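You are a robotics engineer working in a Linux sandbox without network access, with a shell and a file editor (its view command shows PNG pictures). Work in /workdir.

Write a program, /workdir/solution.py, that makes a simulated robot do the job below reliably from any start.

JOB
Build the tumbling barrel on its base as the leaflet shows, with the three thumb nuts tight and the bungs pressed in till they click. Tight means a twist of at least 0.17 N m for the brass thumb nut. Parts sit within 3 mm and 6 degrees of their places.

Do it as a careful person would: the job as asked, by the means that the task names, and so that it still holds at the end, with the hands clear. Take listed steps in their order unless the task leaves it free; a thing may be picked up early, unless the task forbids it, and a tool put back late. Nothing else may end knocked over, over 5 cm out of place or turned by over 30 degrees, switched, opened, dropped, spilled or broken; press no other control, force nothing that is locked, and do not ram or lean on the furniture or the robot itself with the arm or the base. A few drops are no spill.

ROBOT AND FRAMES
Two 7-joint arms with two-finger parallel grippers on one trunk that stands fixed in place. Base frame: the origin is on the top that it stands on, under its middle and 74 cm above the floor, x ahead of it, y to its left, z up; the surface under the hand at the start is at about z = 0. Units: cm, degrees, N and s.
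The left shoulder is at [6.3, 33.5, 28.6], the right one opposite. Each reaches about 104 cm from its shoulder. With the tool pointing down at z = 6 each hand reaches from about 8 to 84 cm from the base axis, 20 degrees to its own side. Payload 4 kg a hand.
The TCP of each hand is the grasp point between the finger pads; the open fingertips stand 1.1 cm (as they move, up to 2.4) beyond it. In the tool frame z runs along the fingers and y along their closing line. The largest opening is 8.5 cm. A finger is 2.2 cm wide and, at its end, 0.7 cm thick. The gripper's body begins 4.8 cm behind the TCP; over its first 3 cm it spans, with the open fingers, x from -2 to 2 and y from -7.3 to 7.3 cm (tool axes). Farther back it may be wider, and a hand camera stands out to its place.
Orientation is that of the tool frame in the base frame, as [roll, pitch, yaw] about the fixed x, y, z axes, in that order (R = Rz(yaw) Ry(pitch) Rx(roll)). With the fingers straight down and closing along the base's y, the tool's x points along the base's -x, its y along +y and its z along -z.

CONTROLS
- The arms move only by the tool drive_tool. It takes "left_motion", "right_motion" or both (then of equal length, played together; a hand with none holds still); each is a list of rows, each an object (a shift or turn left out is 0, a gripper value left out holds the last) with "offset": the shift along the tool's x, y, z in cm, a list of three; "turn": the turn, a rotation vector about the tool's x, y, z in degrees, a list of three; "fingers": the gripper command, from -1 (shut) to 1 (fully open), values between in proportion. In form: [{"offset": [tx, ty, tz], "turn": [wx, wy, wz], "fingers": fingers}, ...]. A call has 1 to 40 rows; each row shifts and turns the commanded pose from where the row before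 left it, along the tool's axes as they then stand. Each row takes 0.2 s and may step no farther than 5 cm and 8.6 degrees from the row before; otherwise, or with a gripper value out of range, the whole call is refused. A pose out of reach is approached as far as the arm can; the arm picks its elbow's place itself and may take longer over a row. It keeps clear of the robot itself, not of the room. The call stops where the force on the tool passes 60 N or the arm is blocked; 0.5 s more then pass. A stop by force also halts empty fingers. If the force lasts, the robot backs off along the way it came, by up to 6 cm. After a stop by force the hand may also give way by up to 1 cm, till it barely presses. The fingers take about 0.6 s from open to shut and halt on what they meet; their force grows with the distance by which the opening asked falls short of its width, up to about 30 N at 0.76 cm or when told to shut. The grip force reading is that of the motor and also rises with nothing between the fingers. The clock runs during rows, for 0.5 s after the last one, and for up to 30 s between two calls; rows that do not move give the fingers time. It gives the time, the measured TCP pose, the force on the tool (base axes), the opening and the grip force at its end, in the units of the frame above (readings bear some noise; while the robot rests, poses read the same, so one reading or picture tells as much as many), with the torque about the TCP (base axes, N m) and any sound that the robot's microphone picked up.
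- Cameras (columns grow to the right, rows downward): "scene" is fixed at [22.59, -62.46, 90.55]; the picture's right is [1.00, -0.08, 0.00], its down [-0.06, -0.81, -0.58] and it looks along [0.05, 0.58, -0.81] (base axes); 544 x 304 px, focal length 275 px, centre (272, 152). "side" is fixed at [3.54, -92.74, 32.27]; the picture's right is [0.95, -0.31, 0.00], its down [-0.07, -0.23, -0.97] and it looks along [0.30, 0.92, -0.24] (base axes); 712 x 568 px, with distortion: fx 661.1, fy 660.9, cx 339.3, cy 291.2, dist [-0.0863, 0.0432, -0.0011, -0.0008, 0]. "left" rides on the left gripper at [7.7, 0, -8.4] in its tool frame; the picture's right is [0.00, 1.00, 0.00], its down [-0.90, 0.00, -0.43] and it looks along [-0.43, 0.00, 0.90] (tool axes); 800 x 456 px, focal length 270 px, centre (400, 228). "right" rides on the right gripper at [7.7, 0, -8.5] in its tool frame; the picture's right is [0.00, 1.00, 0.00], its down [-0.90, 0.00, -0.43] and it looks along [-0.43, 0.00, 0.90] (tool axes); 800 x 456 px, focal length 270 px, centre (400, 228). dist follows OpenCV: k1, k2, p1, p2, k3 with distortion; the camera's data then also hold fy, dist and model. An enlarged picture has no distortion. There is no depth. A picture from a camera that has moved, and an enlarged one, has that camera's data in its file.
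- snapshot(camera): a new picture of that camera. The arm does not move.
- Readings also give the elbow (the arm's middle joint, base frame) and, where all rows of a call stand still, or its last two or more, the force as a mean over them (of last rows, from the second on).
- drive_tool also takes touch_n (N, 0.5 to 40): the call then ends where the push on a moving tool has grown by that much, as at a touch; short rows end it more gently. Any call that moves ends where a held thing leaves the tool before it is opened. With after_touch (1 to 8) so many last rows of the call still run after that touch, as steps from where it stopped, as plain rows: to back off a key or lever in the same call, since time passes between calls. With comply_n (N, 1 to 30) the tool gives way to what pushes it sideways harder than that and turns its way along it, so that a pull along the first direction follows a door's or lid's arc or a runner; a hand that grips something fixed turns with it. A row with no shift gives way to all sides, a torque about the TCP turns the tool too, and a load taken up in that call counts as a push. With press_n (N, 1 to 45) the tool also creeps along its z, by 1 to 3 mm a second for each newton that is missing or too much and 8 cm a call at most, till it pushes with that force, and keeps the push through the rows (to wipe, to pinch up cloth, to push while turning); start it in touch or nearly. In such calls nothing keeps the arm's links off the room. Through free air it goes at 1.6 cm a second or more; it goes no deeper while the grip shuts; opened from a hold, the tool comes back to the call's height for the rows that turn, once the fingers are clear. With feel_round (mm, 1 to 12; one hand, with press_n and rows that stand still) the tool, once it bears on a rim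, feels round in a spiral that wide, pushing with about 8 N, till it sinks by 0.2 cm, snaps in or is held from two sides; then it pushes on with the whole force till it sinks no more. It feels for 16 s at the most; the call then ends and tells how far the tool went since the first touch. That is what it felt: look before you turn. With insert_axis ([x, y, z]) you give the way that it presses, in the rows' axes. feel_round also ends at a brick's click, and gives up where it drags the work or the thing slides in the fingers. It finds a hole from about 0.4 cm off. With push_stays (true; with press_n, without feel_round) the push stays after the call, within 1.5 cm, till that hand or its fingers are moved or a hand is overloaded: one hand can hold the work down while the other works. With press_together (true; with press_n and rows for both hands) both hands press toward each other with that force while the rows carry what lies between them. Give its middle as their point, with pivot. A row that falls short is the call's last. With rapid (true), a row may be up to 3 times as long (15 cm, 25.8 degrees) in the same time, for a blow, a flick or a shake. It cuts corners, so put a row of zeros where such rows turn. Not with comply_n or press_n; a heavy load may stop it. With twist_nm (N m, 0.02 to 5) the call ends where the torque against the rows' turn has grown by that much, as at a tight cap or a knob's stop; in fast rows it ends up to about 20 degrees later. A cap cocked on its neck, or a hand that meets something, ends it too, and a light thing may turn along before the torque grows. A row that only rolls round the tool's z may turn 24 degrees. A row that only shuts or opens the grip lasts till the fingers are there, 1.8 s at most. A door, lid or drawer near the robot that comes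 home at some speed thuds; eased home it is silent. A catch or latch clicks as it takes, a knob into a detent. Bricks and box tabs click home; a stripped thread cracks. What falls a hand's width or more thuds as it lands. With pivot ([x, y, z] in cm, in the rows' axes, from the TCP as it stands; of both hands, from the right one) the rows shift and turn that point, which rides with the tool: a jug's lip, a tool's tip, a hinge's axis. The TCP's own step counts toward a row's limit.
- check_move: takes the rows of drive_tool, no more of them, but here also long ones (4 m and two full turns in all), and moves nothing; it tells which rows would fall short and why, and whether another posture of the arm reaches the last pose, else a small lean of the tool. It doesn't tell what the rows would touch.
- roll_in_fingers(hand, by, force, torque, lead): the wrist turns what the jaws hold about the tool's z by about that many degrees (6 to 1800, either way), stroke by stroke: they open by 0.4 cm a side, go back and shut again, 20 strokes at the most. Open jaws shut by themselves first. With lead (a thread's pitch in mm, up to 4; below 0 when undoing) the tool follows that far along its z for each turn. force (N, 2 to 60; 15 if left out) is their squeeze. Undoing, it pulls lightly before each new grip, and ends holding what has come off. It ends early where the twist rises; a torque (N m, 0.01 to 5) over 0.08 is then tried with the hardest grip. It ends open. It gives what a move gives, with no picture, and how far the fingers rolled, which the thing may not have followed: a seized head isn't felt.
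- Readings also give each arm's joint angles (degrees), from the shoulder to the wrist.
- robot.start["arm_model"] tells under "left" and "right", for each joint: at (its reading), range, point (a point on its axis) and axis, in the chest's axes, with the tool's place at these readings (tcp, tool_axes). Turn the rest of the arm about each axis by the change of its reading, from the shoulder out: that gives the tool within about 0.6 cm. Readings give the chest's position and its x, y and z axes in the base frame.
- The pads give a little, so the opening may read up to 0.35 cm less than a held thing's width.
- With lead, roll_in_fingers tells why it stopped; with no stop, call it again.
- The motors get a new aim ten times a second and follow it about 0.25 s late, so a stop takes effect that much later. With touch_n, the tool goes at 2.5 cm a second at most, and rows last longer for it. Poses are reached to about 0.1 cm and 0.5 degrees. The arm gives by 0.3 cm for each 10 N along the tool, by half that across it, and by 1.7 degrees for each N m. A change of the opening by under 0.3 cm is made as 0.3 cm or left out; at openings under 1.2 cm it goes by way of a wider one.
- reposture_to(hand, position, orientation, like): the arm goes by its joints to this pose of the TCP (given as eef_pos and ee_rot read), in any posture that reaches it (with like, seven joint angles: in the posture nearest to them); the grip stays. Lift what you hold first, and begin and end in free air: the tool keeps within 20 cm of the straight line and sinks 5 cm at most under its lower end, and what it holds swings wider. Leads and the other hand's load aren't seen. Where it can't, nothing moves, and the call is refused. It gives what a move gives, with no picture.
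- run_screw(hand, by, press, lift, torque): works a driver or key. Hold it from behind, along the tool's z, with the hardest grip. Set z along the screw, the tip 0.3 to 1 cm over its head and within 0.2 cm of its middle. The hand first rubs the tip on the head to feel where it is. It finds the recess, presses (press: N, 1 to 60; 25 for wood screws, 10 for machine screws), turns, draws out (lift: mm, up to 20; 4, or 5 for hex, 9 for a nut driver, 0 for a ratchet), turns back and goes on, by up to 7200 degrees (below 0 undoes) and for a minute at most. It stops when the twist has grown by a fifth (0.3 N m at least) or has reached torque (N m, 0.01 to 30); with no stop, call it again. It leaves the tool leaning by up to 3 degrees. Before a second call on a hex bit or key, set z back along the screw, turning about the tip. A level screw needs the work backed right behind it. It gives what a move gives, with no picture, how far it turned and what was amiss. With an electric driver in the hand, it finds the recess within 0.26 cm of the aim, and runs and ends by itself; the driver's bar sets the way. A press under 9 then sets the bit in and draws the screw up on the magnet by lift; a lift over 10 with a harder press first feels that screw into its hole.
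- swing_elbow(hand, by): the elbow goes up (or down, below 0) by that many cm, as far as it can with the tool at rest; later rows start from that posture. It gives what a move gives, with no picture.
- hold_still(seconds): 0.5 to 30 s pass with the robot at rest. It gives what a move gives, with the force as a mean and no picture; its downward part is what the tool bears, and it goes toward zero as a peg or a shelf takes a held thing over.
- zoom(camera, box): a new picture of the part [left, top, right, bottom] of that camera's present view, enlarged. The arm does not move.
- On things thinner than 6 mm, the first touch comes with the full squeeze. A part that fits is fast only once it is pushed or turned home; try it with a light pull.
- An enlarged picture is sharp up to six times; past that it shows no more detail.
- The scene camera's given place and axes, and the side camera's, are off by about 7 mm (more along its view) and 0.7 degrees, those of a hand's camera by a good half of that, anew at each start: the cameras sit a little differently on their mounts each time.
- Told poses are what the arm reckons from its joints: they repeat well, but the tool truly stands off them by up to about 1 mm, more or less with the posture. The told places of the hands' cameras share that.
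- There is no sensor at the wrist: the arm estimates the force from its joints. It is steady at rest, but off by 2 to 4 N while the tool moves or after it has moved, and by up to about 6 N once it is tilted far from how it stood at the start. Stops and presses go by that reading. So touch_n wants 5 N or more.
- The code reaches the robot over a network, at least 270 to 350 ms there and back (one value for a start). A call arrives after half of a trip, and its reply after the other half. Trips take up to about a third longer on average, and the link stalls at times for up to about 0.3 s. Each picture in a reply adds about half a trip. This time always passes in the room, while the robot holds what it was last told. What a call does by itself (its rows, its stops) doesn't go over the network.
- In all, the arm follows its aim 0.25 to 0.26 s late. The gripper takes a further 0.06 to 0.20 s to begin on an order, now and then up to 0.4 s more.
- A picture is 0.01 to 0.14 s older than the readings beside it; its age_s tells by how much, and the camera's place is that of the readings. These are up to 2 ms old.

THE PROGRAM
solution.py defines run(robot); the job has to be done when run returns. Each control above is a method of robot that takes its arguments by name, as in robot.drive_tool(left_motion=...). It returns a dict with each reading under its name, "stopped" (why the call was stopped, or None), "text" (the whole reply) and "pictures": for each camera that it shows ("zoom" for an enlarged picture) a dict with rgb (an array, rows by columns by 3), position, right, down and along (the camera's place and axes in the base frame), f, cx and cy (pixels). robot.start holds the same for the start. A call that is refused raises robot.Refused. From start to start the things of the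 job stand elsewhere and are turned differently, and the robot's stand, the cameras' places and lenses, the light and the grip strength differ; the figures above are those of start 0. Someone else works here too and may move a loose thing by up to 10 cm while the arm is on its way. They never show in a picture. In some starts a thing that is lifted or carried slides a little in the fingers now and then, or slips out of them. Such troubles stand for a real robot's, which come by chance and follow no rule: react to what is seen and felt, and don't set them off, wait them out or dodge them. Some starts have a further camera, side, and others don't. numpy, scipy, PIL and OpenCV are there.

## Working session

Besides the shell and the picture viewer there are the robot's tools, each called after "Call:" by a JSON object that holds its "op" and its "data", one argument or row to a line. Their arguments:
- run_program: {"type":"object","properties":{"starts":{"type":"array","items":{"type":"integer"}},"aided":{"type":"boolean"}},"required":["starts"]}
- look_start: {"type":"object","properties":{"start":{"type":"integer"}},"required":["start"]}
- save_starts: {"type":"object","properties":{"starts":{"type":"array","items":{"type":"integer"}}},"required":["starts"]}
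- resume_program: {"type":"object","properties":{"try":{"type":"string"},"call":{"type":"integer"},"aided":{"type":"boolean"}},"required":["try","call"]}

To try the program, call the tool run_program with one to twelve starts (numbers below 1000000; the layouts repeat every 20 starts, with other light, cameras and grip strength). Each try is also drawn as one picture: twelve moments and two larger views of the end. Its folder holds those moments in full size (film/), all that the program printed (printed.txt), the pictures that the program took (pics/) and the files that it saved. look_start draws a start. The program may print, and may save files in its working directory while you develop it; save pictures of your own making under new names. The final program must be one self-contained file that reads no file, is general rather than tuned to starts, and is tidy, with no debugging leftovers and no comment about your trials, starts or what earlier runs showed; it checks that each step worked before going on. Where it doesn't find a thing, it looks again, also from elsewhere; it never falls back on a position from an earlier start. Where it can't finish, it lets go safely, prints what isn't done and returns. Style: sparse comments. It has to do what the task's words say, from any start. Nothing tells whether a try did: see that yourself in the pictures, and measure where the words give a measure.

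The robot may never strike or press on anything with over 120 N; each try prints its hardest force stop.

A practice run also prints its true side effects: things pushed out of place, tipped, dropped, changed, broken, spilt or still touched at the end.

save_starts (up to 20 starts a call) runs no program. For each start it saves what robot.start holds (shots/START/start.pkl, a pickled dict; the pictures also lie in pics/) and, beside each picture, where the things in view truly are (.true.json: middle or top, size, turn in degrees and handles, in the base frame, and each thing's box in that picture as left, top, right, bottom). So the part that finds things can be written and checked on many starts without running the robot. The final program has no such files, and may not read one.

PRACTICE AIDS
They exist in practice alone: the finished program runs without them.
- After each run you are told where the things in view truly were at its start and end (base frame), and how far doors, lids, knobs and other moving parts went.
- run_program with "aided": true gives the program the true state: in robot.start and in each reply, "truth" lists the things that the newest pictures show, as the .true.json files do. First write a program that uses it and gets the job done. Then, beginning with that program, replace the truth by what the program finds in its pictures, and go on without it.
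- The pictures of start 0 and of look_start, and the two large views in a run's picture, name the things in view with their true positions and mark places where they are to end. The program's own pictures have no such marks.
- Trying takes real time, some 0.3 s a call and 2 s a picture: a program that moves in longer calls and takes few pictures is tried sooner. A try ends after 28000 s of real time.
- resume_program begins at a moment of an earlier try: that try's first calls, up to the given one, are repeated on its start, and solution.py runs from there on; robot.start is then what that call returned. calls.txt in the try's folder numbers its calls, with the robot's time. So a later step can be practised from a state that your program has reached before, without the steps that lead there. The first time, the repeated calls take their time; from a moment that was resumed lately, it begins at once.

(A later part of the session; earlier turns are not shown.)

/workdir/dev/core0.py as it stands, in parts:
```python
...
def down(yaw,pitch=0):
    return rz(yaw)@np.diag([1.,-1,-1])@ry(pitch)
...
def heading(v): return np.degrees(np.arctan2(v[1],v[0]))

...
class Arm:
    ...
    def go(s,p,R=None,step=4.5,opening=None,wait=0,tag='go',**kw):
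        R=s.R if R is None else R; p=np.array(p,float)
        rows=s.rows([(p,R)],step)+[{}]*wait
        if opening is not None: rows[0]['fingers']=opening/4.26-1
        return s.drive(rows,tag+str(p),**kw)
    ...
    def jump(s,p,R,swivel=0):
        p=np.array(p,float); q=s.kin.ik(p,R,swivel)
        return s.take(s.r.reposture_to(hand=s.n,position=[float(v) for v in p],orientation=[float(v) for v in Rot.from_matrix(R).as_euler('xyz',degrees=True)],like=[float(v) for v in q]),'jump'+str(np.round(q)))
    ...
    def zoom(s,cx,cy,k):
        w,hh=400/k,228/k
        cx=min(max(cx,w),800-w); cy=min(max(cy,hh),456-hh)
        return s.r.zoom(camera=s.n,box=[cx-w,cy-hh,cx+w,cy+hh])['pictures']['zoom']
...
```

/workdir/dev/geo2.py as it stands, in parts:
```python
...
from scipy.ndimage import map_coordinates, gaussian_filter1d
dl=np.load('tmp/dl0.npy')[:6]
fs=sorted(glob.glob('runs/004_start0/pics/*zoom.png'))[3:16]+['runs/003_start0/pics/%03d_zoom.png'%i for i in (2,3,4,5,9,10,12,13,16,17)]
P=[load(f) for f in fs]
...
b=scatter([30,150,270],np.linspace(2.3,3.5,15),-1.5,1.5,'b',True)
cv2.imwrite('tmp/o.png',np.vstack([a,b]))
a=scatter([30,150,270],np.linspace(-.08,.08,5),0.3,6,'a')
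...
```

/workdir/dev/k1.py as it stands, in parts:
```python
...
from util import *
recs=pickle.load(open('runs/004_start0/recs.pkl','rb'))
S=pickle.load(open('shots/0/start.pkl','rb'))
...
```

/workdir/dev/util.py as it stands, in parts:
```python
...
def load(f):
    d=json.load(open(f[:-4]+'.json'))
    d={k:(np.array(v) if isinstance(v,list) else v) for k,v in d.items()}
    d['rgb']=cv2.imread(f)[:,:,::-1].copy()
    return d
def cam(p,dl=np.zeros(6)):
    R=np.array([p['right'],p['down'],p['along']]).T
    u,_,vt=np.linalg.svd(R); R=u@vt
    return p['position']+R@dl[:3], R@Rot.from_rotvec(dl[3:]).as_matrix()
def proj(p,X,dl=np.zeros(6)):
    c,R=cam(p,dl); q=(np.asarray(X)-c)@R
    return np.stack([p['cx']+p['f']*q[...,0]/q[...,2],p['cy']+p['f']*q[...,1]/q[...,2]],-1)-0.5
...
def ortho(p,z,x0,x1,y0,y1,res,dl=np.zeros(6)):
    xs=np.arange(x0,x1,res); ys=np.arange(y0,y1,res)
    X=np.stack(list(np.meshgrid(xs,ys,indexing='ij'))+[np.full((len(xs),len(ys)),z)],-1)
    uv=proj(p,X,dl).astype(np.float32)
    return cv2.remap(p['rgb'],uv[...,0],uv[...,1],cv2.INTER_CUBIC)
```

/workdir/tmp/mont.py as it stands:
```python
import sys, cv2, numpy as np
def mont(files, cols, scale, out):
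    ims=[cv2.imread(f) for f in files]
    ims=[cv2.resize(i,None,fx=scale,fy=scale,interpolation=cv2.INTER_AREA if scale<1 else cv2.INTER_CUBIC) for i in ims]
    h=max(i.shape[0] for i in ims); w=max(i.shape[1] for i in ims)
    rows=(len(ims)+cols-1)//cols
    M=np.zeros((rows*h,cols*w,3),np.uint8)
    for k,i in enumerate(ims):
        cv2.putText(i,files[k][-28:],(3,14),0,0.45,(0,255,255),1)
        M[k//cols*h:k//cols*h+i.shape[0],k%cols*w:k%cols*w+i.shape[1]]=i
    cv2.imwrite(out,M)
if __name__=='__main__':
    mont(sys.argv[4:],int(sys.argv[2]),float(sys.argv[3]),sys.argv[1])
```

```bash
cd /workdir; d=$(ls -d runs/* | tail -1); grep -v '^left_\|^chest' $d/printed.txt | head -48; python3 tmp/mont.py tmp/m1.png 2 1 $(ls $d/pics/*zoom.png | tail -2)
```

```text
[ 1.  1. -1.  1. -1.  1. -1.] [[-1.  0.  0.]
 [-0. -1.  0.]
 [ 0.  0.  1.]] [  6.  -33.   28.6] (np.float64(42.07675628568277), np.float64(31.4346384791278), np.float64(30.950034766780306)) [-1.  1.  1.  1.  1.  1.  1.]
[  28.    31.4   55.3   83.5  -25.9   78.5 -151.5] [  -5.25   24.64   -0.     82.22   -0.01   73.04 -174.74] [ 41.9  19.   -2.4  88.4   0.8  72.5 135.6] [ 43.77  19.01   0.    88.45  -0.    72.54 136.23]
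2.00 times; it has an f, cx and cy of its own
taken
  13.3 l jump[-50.   1.  -0.  98.   0.  81. -90.] [26.51 57.48 34.57] [179.8   0.2 140. ] F [0.9 1.7 0.4] T [-0.1, 0.25, -0.2] op 8.53 0.1 q [-40   1  10  98   0  80 -89]  
  29.2 r jump[ 22.  10.  -0. 111.  16.  37. 147.] [ 50.48 -20.    25.98] [179.8  25.2 179.9] F [-0.2 -2.   1.4] T [-0.01, 0.16, -0.12] op 8.53 0.0 q [ 22   9   0 111  16  37 147]  
  35.4 r jump[ 23.   6.   0. 109.  -0.  65.  67.] [ 36.51 -19.96  26.  ] [179.9  -0.1  89.8] F [ 1.5 -0.2 -0.6] T [0.04, 0.49, -0.04] op 8.53 0.0 q [ 24   6   1 109   0  64  67]  
  36.4 r zero [ 36.5  -19.96  25.97] [179.9  -0.1  89.9] F [ 1.6 -0.2 -0.6] T [0.04, 0.49, -0.04] op 8.53 0.2 q [ 24   6   1 109   0  64  67]  
  37.4 r zero [ 36.5  -19.96  25.98] [179.9  -0.1  89.9] F [ 1.5 -0.2 -0.6] T [0.04, 0.48, -0.04] op 8.53 0.0 q [ 24   6   1 109   0  64  67]  
  38.5 r zero [ 36.5  -19.96  25.97] [179.9  -0.1  89.9] F [ 1.6 -0.2 -0.5] T [0.04, 0.5, -0.04] op 8.53 0.1 q [ 24   6   1 109   0  64  67]  
  41.3 r hold [ 36.5  -19.96  25.98] [179.9  -0.1  89.9] F [ 1.5 -0.2 -0.6] T [0.03, 0.49, -0.03] op 8.53 0.1 q [ 24   6   1 109   0  64  67]  
  42.3 r tiny [ 36.5  -19.96  25.98] [179.9  -0.1  89.9] F [ 1.6 -0.2 -0.6] T [0.05, 0.49, -0.03] op 8.53 0.1 q [ 24   6   1 109   0  64  67]  
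  43.4 r tiny [ 36.5  -19.96  25.98] [179.9  -0.1  89.9] F [ 1.5 -0.3 -0.5] T [0.05, 0.47, -0.03] op 8.53 0.1 q [ 24   6   1 109   0  64  67]  
  44.4 r tiny [ 36.5  -19.96  25.98] [179.9  -0.1  89.9] F [ 1.5 -0.2 -0.6] T [0.05, 0.49, -0.04] op 8.53 0.1 q [ 24   6   1 109   0  64  67]  
  45.4 r tiny [ 36.55 -19.88  25.98] [179.9  -0.1  89.9] F [ 1.2 -1.1 -0.7] T [0.1, 0.4, 0.03] op 8.53 0.0 q [ 24   6   1 109   0  64  67]  
  46.5 r tiny [ 36.55 -19.89  25.98] [179.9  -0.1  89.9] F [ 1.2 -1.  -0.7] T [0.09, 0.4, 0.02] op 8.53 0.0 q [ 24   6   1 109   0  64  67]  
  47.5 r tiny [ 36.7  -19.9   25.98] [179.9  -0.1  89.9] F [ 0.8 -1.  -0.3] T [0.13, 0.28, 0.04] op 8.53 0.1 q [ 24   7   1 109   0  65  67]  
  48.5 r tiny [ 36.78 -19.94  25.98] [179.9  -0.1  89.9] F [ 0.4 -0.6  0. ] T [-0.04, 0.23, 0.02] op 8.53 0.0 q [ 24   7   1 109   0  65  67]  
  49.6 r tiny [ 36.67 -19.89  25.97] [179.9  -0.1  89.9] F [ 0.7 -1.1  0.6] T [0.08, 0.33, 0.01] op 8.53 0.1 q [ 24   7   1 109   0  64  67]  
  50.6 r tiny [ 36.57 -19.87  25.96] [179.9  -0.1  89.9] F [ 0.9 -0.7  0.3] T [0.03, 0.37, 0.04] op 8.53 0.1 q [ 24   6   1 109   0  64  67]  
  51.6 r tiny [ 36.48 -19.83  25.96] [179.9  -0.1  89.9] F [ 0.9 -0.5  0.4] T [0.0, 0.34, 0.04] op 8.53 0.0 q [ 24   6   1 109   0  64  67]  
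  52.7 r tiny [ 36.49 -19.84  25.97] [179.9  -0.1  89.9] F [ 0.9 -0.6  0.4] T [0.02, 0.35, 0.04] op 8.53 0.1 q [ 24   6   1 109   0  64  67]  
  53.8 r tiny [ 36.51 -19.86  25.97] [-179.6   -0.2   89.8] F [ 0.5 -0.5  0.5] T [-0.03, 0.23, 0.04] op 8.53 0.0 q [ 24   7   1 109   0  65  67]  
  54.8 r tiny [ 36.5  -19.84  25.96] [-179.6   -0.2   89.9] F [ 0.6 -0.5  0.4] T [-0.02, 0.24, 0.04] op 8.53 0.0 q [ 24   7   1 109   0  65  67]  
  56.2 r grip 6.0 [ 36.5  -19.86  25.98] [-179.5    0.2   89.9] F [ 0.2 -0.7  0. ] T [0.04, 0.2, -0.07] op 6.01 0.0 q [ 24   7   1 108   0  65  67]  
  57.9 r grip 4.0 [ 36.5  -19.86  25.98] [-179.5    0.2   89.9] F [ 0.3 -0.7  0.1] T [0.05, 0.21, -0.07] op 4.0 0.0 q [ 24   7   1 108   0  65  67]  
  59.1 r grip 3.0 [ 36.5  -19.86  25.98] [-179.5    0.2   89.9] F [ 0.3 -0.7  0.1] T [0.05, 0.21, -0.07] op 2.99 0.1 q [ 24   7   1 108   0  65  67]  
  60.3 r grip 2.0 [ 36.5  -19.86  25.97] [-179.4    0.2   89.9] F [ 0.3 -0.7  0. ] T [0.05, 0.22, -0.07] op 2.02 0.0 q [ 24   7   1 108   0  65  67]  
  61.6 r grip 1.5 [ 36.5  -19.86  25.97] [-179.4    0.2   89.9] F [ 0.3 -0.7  0.1] T [0.04, 0.21, -0.07] op 1.51 0.0 q [ 24   7   1 108   0  65  67]  
  62.8 r grip 1.0 [ 36.5  -19.86  25.97] [-179.4    0.2   89.9] F [ 0.3 -0.7  0.1] T [0.05, 0.21, -0.06] op 1.01 0.0 q [ 24   7   1 108   0  65  67]  
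  64.0 r grip 0.0 [ 36.5  -19.86  25.96] [-179.4    0.2   89.9] F [ 0.3 -0.7  0.1] T [0.05, 0.21, -0.06] op 0.0 27.4 q [ 24   7   1 108   0  65  67]  
  65.3 r grip 2.5 [ 36.5  -19.86  25.96] [-179.4    0.2   89.9] F [ 0.3 -0.7  0.1] T [0.04, 0.22, -0.07] op 2.48 0.1 q [ 24   7   1 108   0  65  67]  
  70.7 r carry[44.   7.5 26. ] [43.93  7.45 26.17] [179.9   0.  -89.9] F [-0.7 -0.5  0.4] T [-0.09, 0.04, -0.05] op 2.48 0.0 q [  60   37   27   65  -16   81 -126]  
  77.5 r carry[ 36.5 -20.   26. ] [ 36.58 -19.98  25.74] [179.8   0.2 150.3] F [0.2 1.9 1.3] T [-0.26, 0.33, 0.08] op 2.48 0.1 q [  8   7 -17 109   2  64 125]  
  80.0 r carry[44.   7.5 26. ] [44.05  7.62 26.06] [-179.7    0.2   89.5] F [-1.1 -1.4 -0.4] T [-0.06, -0.18, -0.06] op 2.48 0.0 q [46 36 -1 64  1 80 42]  
  86.2 r carry[ 36.5 -20.   26. ] [ 36.61 -20.12  25.82] [ 179.9    0.5 -119.5] F [1.2 0.8 0.2] T [-0.19, 0.43, -0.13] op 2.48 0.0 q [  61    7   43  110   -6   64 -134]  
  87.4 r swing [ 36.62 -20.12  25.81] [ 179.8    0.4 -119.4] F [1.2 0.9 0.1] T [-0.19, 0.43, -0.12] op 2.48 0.0 q [  61    7   43  110   -6   64 -134]  ['right hand out of reach, approached as far as the arm can: row 1']
  97.3 r jump[47. 36.  0. 65. -0. 79. 43.] [44.04  7.47 26.01] [-179.8   -0.1   90.1] F [ 0.   0.  -0.6] T [-0.12, 0.08, -0.15] op 2.48 0.0 q [45 36 -3 65  2 80 42]  
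 107.6 r jump[  23.    6.    0.  109.   -0.   65. -143.] [ 36.52 -19.99  25.99] [-180.    -0.2 -120.1] F [-0.1  0.2 -0.4] T [-0.05, 0.29, -0.03] op 2.48 0.0 q [  26    6    4  109    0   65 -142]  
 123.2 r jump[ 23.   6.   0. 109.  -0.  65. 147.] [ 36.49 -20.    25.99] [179.8  -0.1 170. ] F [-0.1 -0.2 -0.2] T [-0.07, 0.28, -0.02] op 2.48 0.1 q [ 18   7  -6 109   0  65 147]  
```

View /workdir/tmp/m1.png

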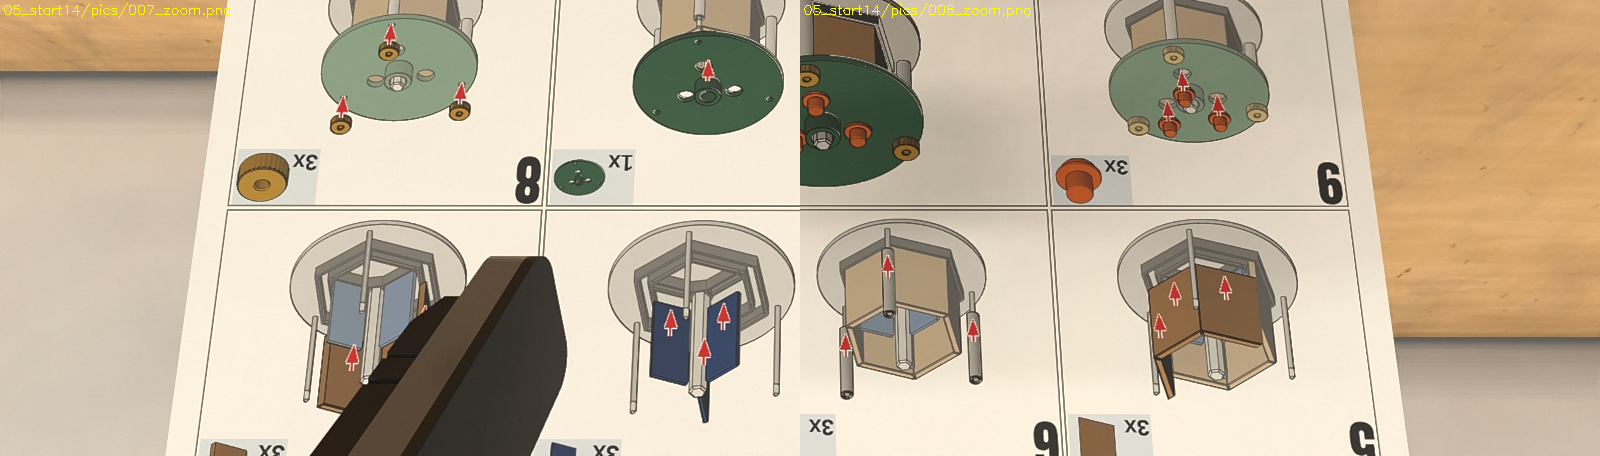

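```bash
cd /workdir; cat > dev/geo3.py <<'EOF'
import sys; sys.path.insert(0,'dev')
from util import *
from scipy.ndimage import map_coordinates, gaussian_filter1d
from scipy.optimize import least_squares
np.set_printoptions(suppress=True,precision=3,linewidth=160)
dl=np.load('tmp/dl0.npy')[:6]
fs=sorted(glob.glob('runs/004_start0/pics/*zoom.png'))[3:16]+['runs/003_start0/pics/%03d_zoom.png'%i for i in (2,9,12,16)]
P=[load(f) for f in fs]
G=[cv2.cvtColor(p['rgb'],cv2.COLOR_RGB2GRAY).astype(np.float32) for p in P]
names='floor top in0 in1 out0 out1 slot wall sock sockout cham chamz disc'.split()
g0=np.array([.8,2.2,4.77,5.15,6.05,6.55,.3,.6,.85,1.2,.15,.2,9.7])
def U(a): return np.array([np.cos(np.radians(a)),np.sin(np.radians(a)),0])
def edges(g,c):
    d=dict(zip(names,g)); X=[];N=[];K=[]
    def face(mid,n,t,offs,cham,k):
        for o in offs:
            m=mid+t*o
            prof=[(0,d['floor']),(0,d['top']-d['chamz']*cham),(-d['cham']*cham,d['top'])]
            s=(m-c)@n/(c[2]-1.5)
            b=max(prof,key=lambda v:v[0]+v[1]*s)
            if abs(s)<(.33 if k not in(4,) else .2) or k in (0,3):
                X.append(m+n*b[0]+[0,0,b[1]]);N.append(n);K.append(k)
            else: X.append(m);N.append(n);K.append(-1)
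    for a in range(0,360,60):
        n,t=U(a),U(a+90)
        face(n*d['in0'],-n,t,np.linspace(-1.5,1.5,7),0,0)
        face(n*d['in1'],n,t,np.linspace(-2,2,7),1,1)
        face(n*d['out0'],-n,t,np.linspace(-2,2,7),1,2)
        face(n*d['out1'],n,t,np.linspace(-3,3,7),0,3)
    for a in (30,150,270):
        n,t=U(a),U(a+90)
        for s in (1,-1):
            face(t*s*d['slot'],-t*s,n,np.linspace(2,4.2,4),1,4)
            face(t*s*d['wall'],t*s,n,np.linspace(2,4,4),0,5)
    for a in range(30,390,60):
        n,t=U(a),U(a+90)
        face(n*d['sock'],-n,t,[0],1,6)
        if a%120==90: face(n*d['sockout'],n,t,[0],0,7)
    return np.array(X),np.array(N),np.array(K)
off=np.zeros((len(P),4)); g=g0.copy(); C=np.array([31.5,0.03,0])
def place(X,o): return X@Rot.from_rotvec([0,0,o[3]]).as_matrix().T+C+[o[0],o[1],o[2]]
for it,w in enumerate((5,4,3,3,3)):
    obs=[]
    for p,im,o in zip(P,G,off):
        c=cam(p,dl)[0]-C; X,N,K=edges(g,c); uv=proj(p,place(X,o),dl)
        T=np.cross(N,[0,0,1]); tv=proj(p,place(X+T*.1,o),dl)-uv; tv/=np.linalg.norm(tv,axis=1)[:,None]
        nv=tv[:,::-1]*[1,-1]; nv*=np.sign(np.sum(nv*(proj(p,place(X+N*.1,o),dl)-uv),1))[:,None]
        s=np.arange(-w-2,w+2.01,.25)
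        Q=uv[:,None,None]+nv[:,None,None]*s[None,:,None,None]+tv[:,None,None]*np.arange(-2,3)[None,None,:,None]
        v=map_coordinates(im,[Q[...,1],Q[...,0]],order=1,cval=np.nan).mean(2)
        d=gaussian_filter1d(v,2,order=1,axis=1)[:,8:-8]; ok=np.isfinite(d).all(1)&(K>=0); d=np.nan_to_num(d)
        i=np.clip(d.argmax(1),1,d.shape[1]-2); r=np.arange(len(d)); a,b,cc=d[r,i-1],d[r,i],d[r,i+1]
        ok&=(b>4)&(b>=a)&(b>=cc)
        t=s[8:-8][i]+.25*.5*(a-cc)/np.minimum(a-2*b+cc,-1e-6)
        obs.append((c,ok,uv+nv*t[:,None],nv))
    def one(g,o,p,ob):
        c,ok,q,nv=ob; X,_,_=edges(g[:-1].tolist()+[9.7],c)
        return np.sum((proj(p,place(X[ok],o),dl)-q[ok])*nv[ok],1)+g[-1]
    def res(x):
        return np.concatenate([one(x[:13],o,p,ob) for o,p,ob in zip(x[13:].reshape(-1,4),P,obs)]+[(x[13:].reshape(-1,4)/[.05,.05,.03,.001]).ravel()*.3,(x[:12]-g0[:12])*.5])
    if it==0: g[-1]=0
    import scipy.sparse as sp
    n=[ob[1].sum() for ob in obs]; Sp=sp.lil_matrix((sum(n)+off.size+12,13+off.size)); Sp[:,:13]=1; k=0
    for i,m in enumerate(n): Sp[k:k+m,13+4*i:17+4*i]=1; k+=m
    for i in range(off.size): Sp[k+i,13+i]=1
    r=least_squares(res,np.r_[g,off.ravel()],loss='soft_l1',f_scale=.3,jac_sparsity=Sp,max_nfev=12,x_scale='jac')
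    g=r.x[:13]; off=r.x[13:].reshape(-1,4)
    print(dict(zip(names,np.round(g,3).tolist())),np.median(abs(r.fun)),sum(n))
print(off)
np.save('tmp/off0.npy',off)
# rod tops: brightest agreement over height
for a in (90,210,330):
    best=[]
    for z in np.arange(12,14.5,.1):
        O=[]
        for p,o in zip(P,off):
            c=C+U(a)*8.4+[o[0],o[1],0]
            im=cv2.cvtColor(ortho(p,z,c[0]-.8,c[0]+.79,c[1]-.8,c[1]+.79,.02,dl),cv2.COLOR_RGB2GRAY).astype(np.float32)
            if im.min()>0: O.append(im)
        m=np.mean(O,0); best.append((np.mean(cv2.Sobel(m,-1,1,0)**2+cv2.Sobel(m,-1,0,1)**2),z,m))
    e,z,m=max(best,key=lambda v:v[0]); print(a,z)
    cv2.imwrite('tmp/rod%d.png'%a,cv2.resize(m,None,fx=5,fy=5))
EOF
time python3 dev/geo3.py; python3 tmp/mont.py tmp/m1.png 3 1 tmp/rod*.png
```

```text
{'floor': 0.773, 'top': 2.191, 'in0': 4.764, 'in1': 5.17, 'out0': 6.048, 'out1': 6.506, 'slot': 0.275, 'wall': 0.584, 'sock': 0.827, 'sockout': 1.136, 'cham': 0.15, 'chamz': 0.194, 'disc': -0.168} 0.07252684847814014 3358
{'floor': 0.895, 'top': 2.308, 'in0': 4.745, 'in1': 5.152, 'out0': 6.024, 'out1': 6.483, 'slot': 0.273, 'wall': 0.583, 'sock': 0.823, 'sockout': 1.134, 'cham': 0.15, 'chamz': 0.191, 'disc': -0.195} 0.07308661963452989 3349
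{'floor': 0.896, 'top': 2.308, 'in0': 4.745, 'in1': 5.152, 'out0': 6.025, 'out1': 6.483, 'slot': 0.273, 'wall': 0.583, 'sock': 0.823, 'sockout': 1.134, 'cham': 0.15, 'chamz': 0.191, 'disc': -0.191} 0.0718821924563037 3349
{'floor': 0.896, 'top': 2.308, 'in0': 4.745, 'in1': 5.152, 'out0': 6.025, 'out1': 6.483, 'slot': 0.273, 'wall': 0.583, 'sock': 0.823, 'sockout': 1.134, 'cham': 0.15, 'chamz': 0.191, 'disc': -0.191} 0.0719308699297006 3349
{'floor': 0.896, 'top': 2.309, 'in0': 4.745, 'in1': 5.152, 'out0': 6.025, 'out1': 6.483, 'slot': 0.273, 'wall': 0.583, 'sock': 0.823, 'sockout': 1.134, 'cham': 0.15, 'chamz': 0.191, 'disc': -0.191} 0.071920647923196 3349
[[ 0.065  0.043 -0.006  0.003]
 [ 0.067  0.028  0.024  0.003]
 [ 0.081  0.043 -0.012  0.003]
 [ 0.016  0.094  0.037  0.003]
 [ 0.087  0.089 -0.023  0.003]
 [ 0.093  0.02   0.035  0.003]
 [ 0.085  0.124 -0.012  0.002]
 [ 0.044  0.043  0.026  0.002]
 [ 0.074  0.044  0.016  0.003]
 [ 0.069  0.072 -0.034  0.002]
 [ 0.083  0.068 -0.042  0.003]
 [ 0.031  0.054  0.006  0.003]
 [ 0.032  0.055 -0.002  0.002]
 [ 0.06   0.047  0.007  0.003]
 [ 0.099  0.021 -0.004  0.003]
 [ 0.102  0.053 -0.02   0.003]
 [ 0.071  0.045  0.007  0.002]]
90 12.599999999999998
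210 12.499999999999998
330 12.499999999999998[ WARN:0@14.798] global loadsave.cpp:1063 imwrite_ Unsupported depth image for selected encoder is fallbacked to CV_8U.

real	0m15.368s
user	0m15.332s
sys	0m0.164s
```

View /workdir/tmp/m1.png

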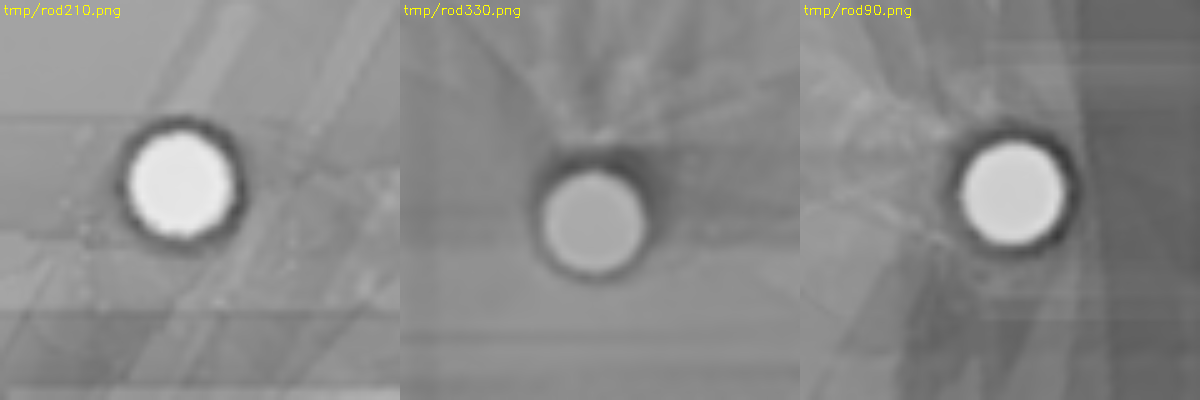

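```bash
cd /workdir; cat > dev/e4.py <<'EOF'
def fixzoom(robot,name,P,half):
    c=robot.start['pictures'][name]; q=np.array([c['right'],c['down'],c['along']])@(np.array(P)-c['position'])
    u,v=c['cx']+c['f']*q[0]/q[2],c['cy']+c['f']*q[1]/q[2]; h=c['f']*half/q[2]
    return robot.zoom(camera=name,box=[u-h*1.25,v-h,u+h*1.25,v+h])['pictures']['zoom']
def run(robot):
    L,R=Arm(robot,'left'),Arm(robot,'right')
    c=robot.start['pictures']['side']['position']; print(c)
    P=np.array([40,-45,22.]); a=heading(c-P); print(a)
    R.jump(P,down(a))
    rec=[]
    for yaw,op in ((a,8.5),(a,3.5),(a,1.4),(a+90,1.4)):
        R.go(P,down(yaw),opening=op,wait=4)
        z=fixzoom(robot,'side',P+[0,0,10],15); rec.append((R.p,R.R,R.open))
        z=fixzoom(robot,'side',P+[0,0,3],7); rec.append((R.p,R.R,R.open))
    pickle.dump(rec,open('recs.pkl','wb'))
EOF
cat dev/core0.py dev/e4.py > solution.py
```

```text
(no output)
```

Call:
{"op": "run_program", "data": {
  "starts": [0]
}}

```text
start 0: the program crashed; ended at 15 s after 3 calls; force stops 0; side effects: none; picture: runs/006_start0/film.png
truly, at the start (base frame, cm): wooden stave middle [21.5, 18.0, 5.6], turned -90.0 degrees; wooden stave middle [25.5, 18.0, 5.6], turned -90.0 degrees; wooden stave middle [29.5, 18.0, 5.6], turned -90.0 degrees; wooden stave middle [33.5, 18.0, 5.6], turned -90.0 degrees; wooden stave middle [37.5, 18.0, 5.6], turned -90.0 degrees; wooden stave middle [41.5, 18.0, 5.6], turned -90.0 degrees; blue vane middle [21.5, 27.5, 5.5], turned -90.0 degrees; blue vane middle [26.0, 27.5, 5.5], turned -90.0 degrees; blue vane middle [30.5, 27.5, 5.5], turned -90.0 degrees; six-sided axle middle [39.0, 27.5, 7.6], turned -90.0 degrees; spacer tube middle [24.5, 34.4, 5.6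], turned -90.0 degrees; spacer tube middle [31.5, 34.4, 5.6], turned -90.0 degrees; spacer tube middle [38.5, 34.4, 5.6], turned -90.0 degrees; green end plate middle [23.4, -25.3, 1.9], turned -86.0 degrees; brass thumb nut middle [54.3, -25.1, 0.8], turned 86.0 degrees; orange bung middle [43.5, -43.7, 1.2], turned 137.0 degrees
truly, at the end (base frame, cm): wooden stave middle [21.5, 18.0, 5.6], turned -90.0 degrees; wooden stave middle [25.5, 18.0, 5.6], turned -90.0 degrees; wooden stave middle [29.5, 18.0, 5.6], turned -90.0 degrees; wooden stave middle [33.5, 18.0, 5.6], turned -90.0 degrees; wooden stave middle [37.5, 18.0, 5.6], turned -90.0 degrees; wooden stave middle [41.5, 18.0, 5.6], turned -90.0 degrees; blue vane middle [21.5, 27.5, 5.5], turned -90.0 degrees; blue vane middle [26.0, 27.5, 5.5], turned -90.0 degrees; blue vane middle [30.5, 27.5, 5.5], turned -90.0 degrees; six-sided axle middle [39.0, 27.5, 7.6], turned -90.0 degrees; spacer tube middle [24.5, 34.4, 5.6], turned -90.0 degrees; spacer tube middle [31.5, 34.4, 5.6], turned -90.0 degrees; spacer tube middle [38.5, 34.4, 5.6], turned -90.0 degrees; green end plate middle [23.4, -25.3, 1.9], turned -86.0 degrees; brass thumb nut middle [54.3, -25.1, 0.8], turned 86.0 degrees; orange bung middle [43.5, -43.7, 1.2], turned 137.0 degrees
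[  3.54 -92.74  32.27]
-127.3697016501602
  13.0 r jump[ -19.   13.    0.  109.   -0.   58. -108.] [ 40.05 -44.96  21.95] [-179.9    0.1 -127.3] F [1.1 0.5 2.3] T [0.1, 0.17, 0.03] op 8.52 0.1 q [ -17   13    3  109   -1   58 -107]  
  14.8 r go[ 40. -45.  22.] [ 39.91 -45.04  22.05] [-179.9    0.1 -127.2] F [ 0.6 -0.4  1. ] T [0.24, -0.07, 0.08] op 8.52 0.1 q [ -17   13    3  109   -1   58 -106]  
Traceback (most recent call last):
  File "solution.py", line 115, in run
    z=fixzoom(robot,'side',P+[0,0,10],15); rec.append((R.p,R.R,R.open))
  File "solution.py", line 106, in fixzoom
    return robot.zoom(camera=name,box=[u-h*1.25,v-h,u+h*1.25,v+h])['pictures']['zoom']
           ~~~~~~~~~~^^^^^^^^^^^^^^^^^^^^^^^^^^^^^^^^^^^^^^^^^^^^^
Refused: -48.202561194251984 is not a number from 0 to 568
```

```bash
cd /workdir; cat > dev/geo4.py <<'EOF'
import sys; sys.path.insert(0,'dev')
from util import *
d=sorted(glob.glob('runs/*'))[-1]
rec=pickle.load(open(d+'/recs.pkl','rb')); fs=sorted(glob.glob(d+'/pics/*zoom.png'))
out=[]
for k,(lo,hi,res) in ((0,(-24,5,.04)),(6,(-24,5,.04)),(3,(-10,4.5,.02)),(5,(-10,4.5,.02)),(7,(-10,4.5,.02))):
    p=load(fs[k]); P,R,op=rec[k]; w=(hi-lo)*.48
    ax=R[:,0] if k>=6 else R[:,1]
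    zs=np.arange(lo,hi,res)[:724]; ys=np.arange(-w,w,res)[:696]
    X=P+zs[:,None,None]*R[:,2]+ys[None,:,None]*ax
    uv=proj(p,X).astype(np.float32); im=cv2.remap(p['rgb'],uv[...,0],uv[...,1],cv2.INTER_CUBIC); im=(255*(im/255.)**.55).astype(np.uint8)
    st=2 if res>.03 else 1
    for v in range(-24,15,st):
        i=int((v-lo)/res); j=int((v+w)/res)
        if 0<=i<724: im[i,::4]=(255,0,0); cv2.putText(im,str(v),(2,i-2),0,.4,(255,0,0))
        if 0<=j<696: im[::4,j]=(255,0,0); cv2.putText(im,str(v),(j+2,12),0,.4,(255,0,0))
    out.append(im[:,:,::-1])
out.append(out[0]*0)
cv2.imwrite('tmp/o.png',np.vstack([np.hstack(out[:2]+out[5:]),np.hstack(out[2:5])]))
EOF
python3 dev/geo4.py
```

```text
Traceback (most recent call last):
  File "/workdir/dev/geo4.py", line 4, in <module>
    rec=pickle.load(open(d+'/recs.pkl','rb')); fs=sorted(glob.glob(d+'/pics/*zoom.png'))
                    ~~~~^^^^^^^^^^^^^^^^^^^^
FileNotFoundError: [Errno 2] No such file or directory: 'runs/006_start0/recs.pkl'
```

View /workdir/tmp/o.png

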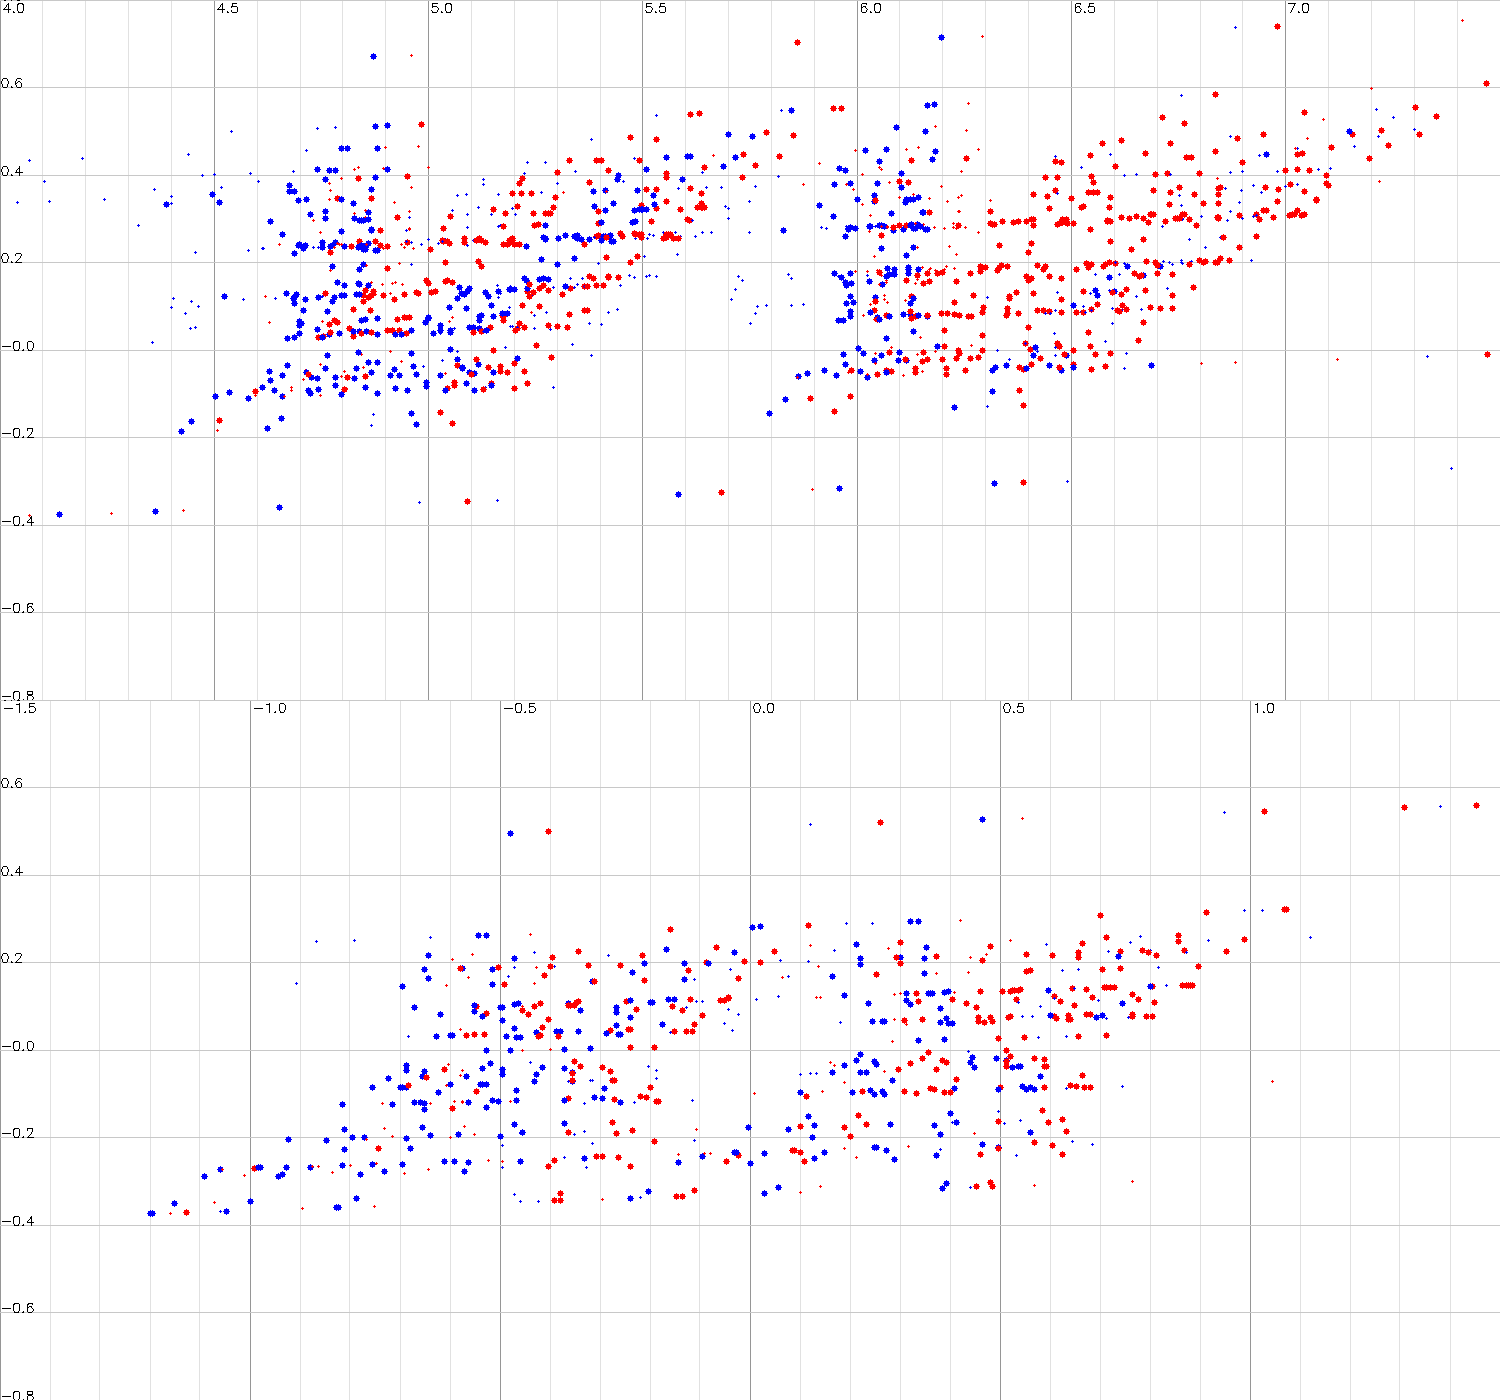

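```bash
cd /workdir; sed -i 's/box=\[u-h\*1.25,v-h,u+h\*1.25,v+h\]/box=[max(0,u-h*1.25),max(0,v-h),min(712,u+h*1.25),min(568,v+h)]/; s/P=np.array(\[40,-45,22.\])/P=np.array([36,-40,14.])/; s/R.jump(P,down(a))/R.jump(P+[0,0,9],down(a))/' dev/e4.py; cat dev/core0.py dev/e4.py > solution.py
```

```text
(no output)
```

Call:
{"op": "run_program", "data": {
  "starts": [0]
}}

```text
start 0: the program ran to its end; ended at 27 s after 13 calls; force stops 0; side effects: none; picture: runs/007_start0/film.png
truly, at the start (base frame, cm): wooden stave middle [21.5, 18.0, 5.6], turned -90.0 degrees; wooden stave middle [25.5, 18.0, 5.6], turned -90.0 degrees; wooden stave middle [29.5, 18.0, 5.6], turned -90.0 degrees; wooden stave middle [33.5, 18.0, 5.6], turned -90.0 degrees; wooden stave middle [37.5, 18.0, 5.6], turned -90.0 degrees; wooden stave middle [41.5, 18.0, 5.6], turned -90.0 degrees; blue vane middle [21.5, 27.5, 5.5], turned -90.0 degrees; blue vane middle [26.0, 27.5, 5.5], turned -90.0 degrees; blue vane middle [30.5, 27.5, 5.5], turned -90.0 degrees; six-sided axle middle [39.0, 27.5, 7.6], turned -90.0 degrees; spacer tube middle [24.5, 34.4, 5.6], turned -90.0 degrees; spacer tube middle [31.5, 34.4, 5.6], turned -90.0 degrees; spacer tube middle [38.5, 34.4, 5.6], turned -90.0 degrees; green end plate middle [23.4, -25.3, 1.9], turned -86.0 degrees; brass thumb nut middle [54.3, -25.1, 0.8], turned 86.0 degrees; orange bung middle [43.5, -43.7, 1.2], turned 137.0 degrees
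truly, at the end (base frame, cm): wooden stave middle [21.5, 18.0, 5.6], turned -90.0 degrees; wooden stave middle [25.5, 18.0, 5.6], turned -90.0 degrees; wooden stave middle [29.5, 18.0, 5.6], turned -90.0 degrees; wooden stave middle [33.5, 18.0, 5.6], turned -90.0 degrees; wooden stave middle [37.5, 18.0, 5.6], turned -90.0 degrees; wooden stave middle [41.5, 18.0, 5.6], turned -90.0 degrees; blue vane middle [21.5, 27.5, 5.5], turned -90.0 degrees; blue vane middle [26.0, 27.5, 5.5], turned -90.0 degrees; blue vane middle [30.5, 27.5, 5.5], turned -90.0 degrees; six-sided axle middle [39.0, 27.5, 7.6], turned -90.0 degrees; spacer tube middle [24.5, 34.4, 5.6], turned -90.0 degrees; spacer tube middle [31.5, 34.4, 5.6], turned -90.0 degrees; spacer tube middle [38.5, 34.4, 5.6], turned -90.0 degrees; green end plate middle [23.4, -25.3, 1.9], turned -86.0 degrees; brass thumb nut middle [54.3, -25.1, 0.8], turned 86.0 degrees; orange bung middle [43.5, -43.7, 1.2], turned 137.0 degrees
[  3.54 -92.74  32.27]
-121.61113891901542
  13.0 r jump[ -13.    6.    0.  116.   -0.   58. -108.] [ 36.04 -40.03  23.01] [-179.9    0.1 -121.4] F [0.7 0.5 2.6] T [0.14, 0.1, 0.04] op 8.52 0.1 q [  -8    5    6  116   -1   58 -107]  
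  15.2 r go[ 36. -40.  14.] [ 35.93 -39.95  14.02] [ 179.8    0.  -121.8] F [ 0.2 -2.2  2.2] T [0.43, 0.0, 0.04] op 8.52 0.0 q [ -12   15    1  126    0   40 -108]  
  17.9 r go[ 36. -40.  14.] [ 36.02 -40.07  14.01] [-179.8    0.2 -121.8] F [-0.2  0.1  0.4] T [0.1, -0.09, 0.05] op 3.45 0.2 q [ -13   15    1  126   -1   39 -108]  
  20.6 r go[ 36. -40.  14.] [ 36.04 -39.99  14.  ] [-180.    -0.5 -121.3] F [ 0.8 -0.3  1.4] T [0.22, 0.02, 0.0] op 1.36 0.0 q [ -12   15    1  126    0   40 -108]  
  25.5 r go[ 36. -40.  14.] [ 35.99 -39.98  13.96] [-179.8    0.   -32. ] F [-0.7  0.5  1.4] T [0.02, -0.33, 0.05] op 1.36 0.0 q [-29  16 -19 125   8  40 -27]
```

```bash
cd /workdir; python3 dev/geo4.py
```

```text
(no output)
```

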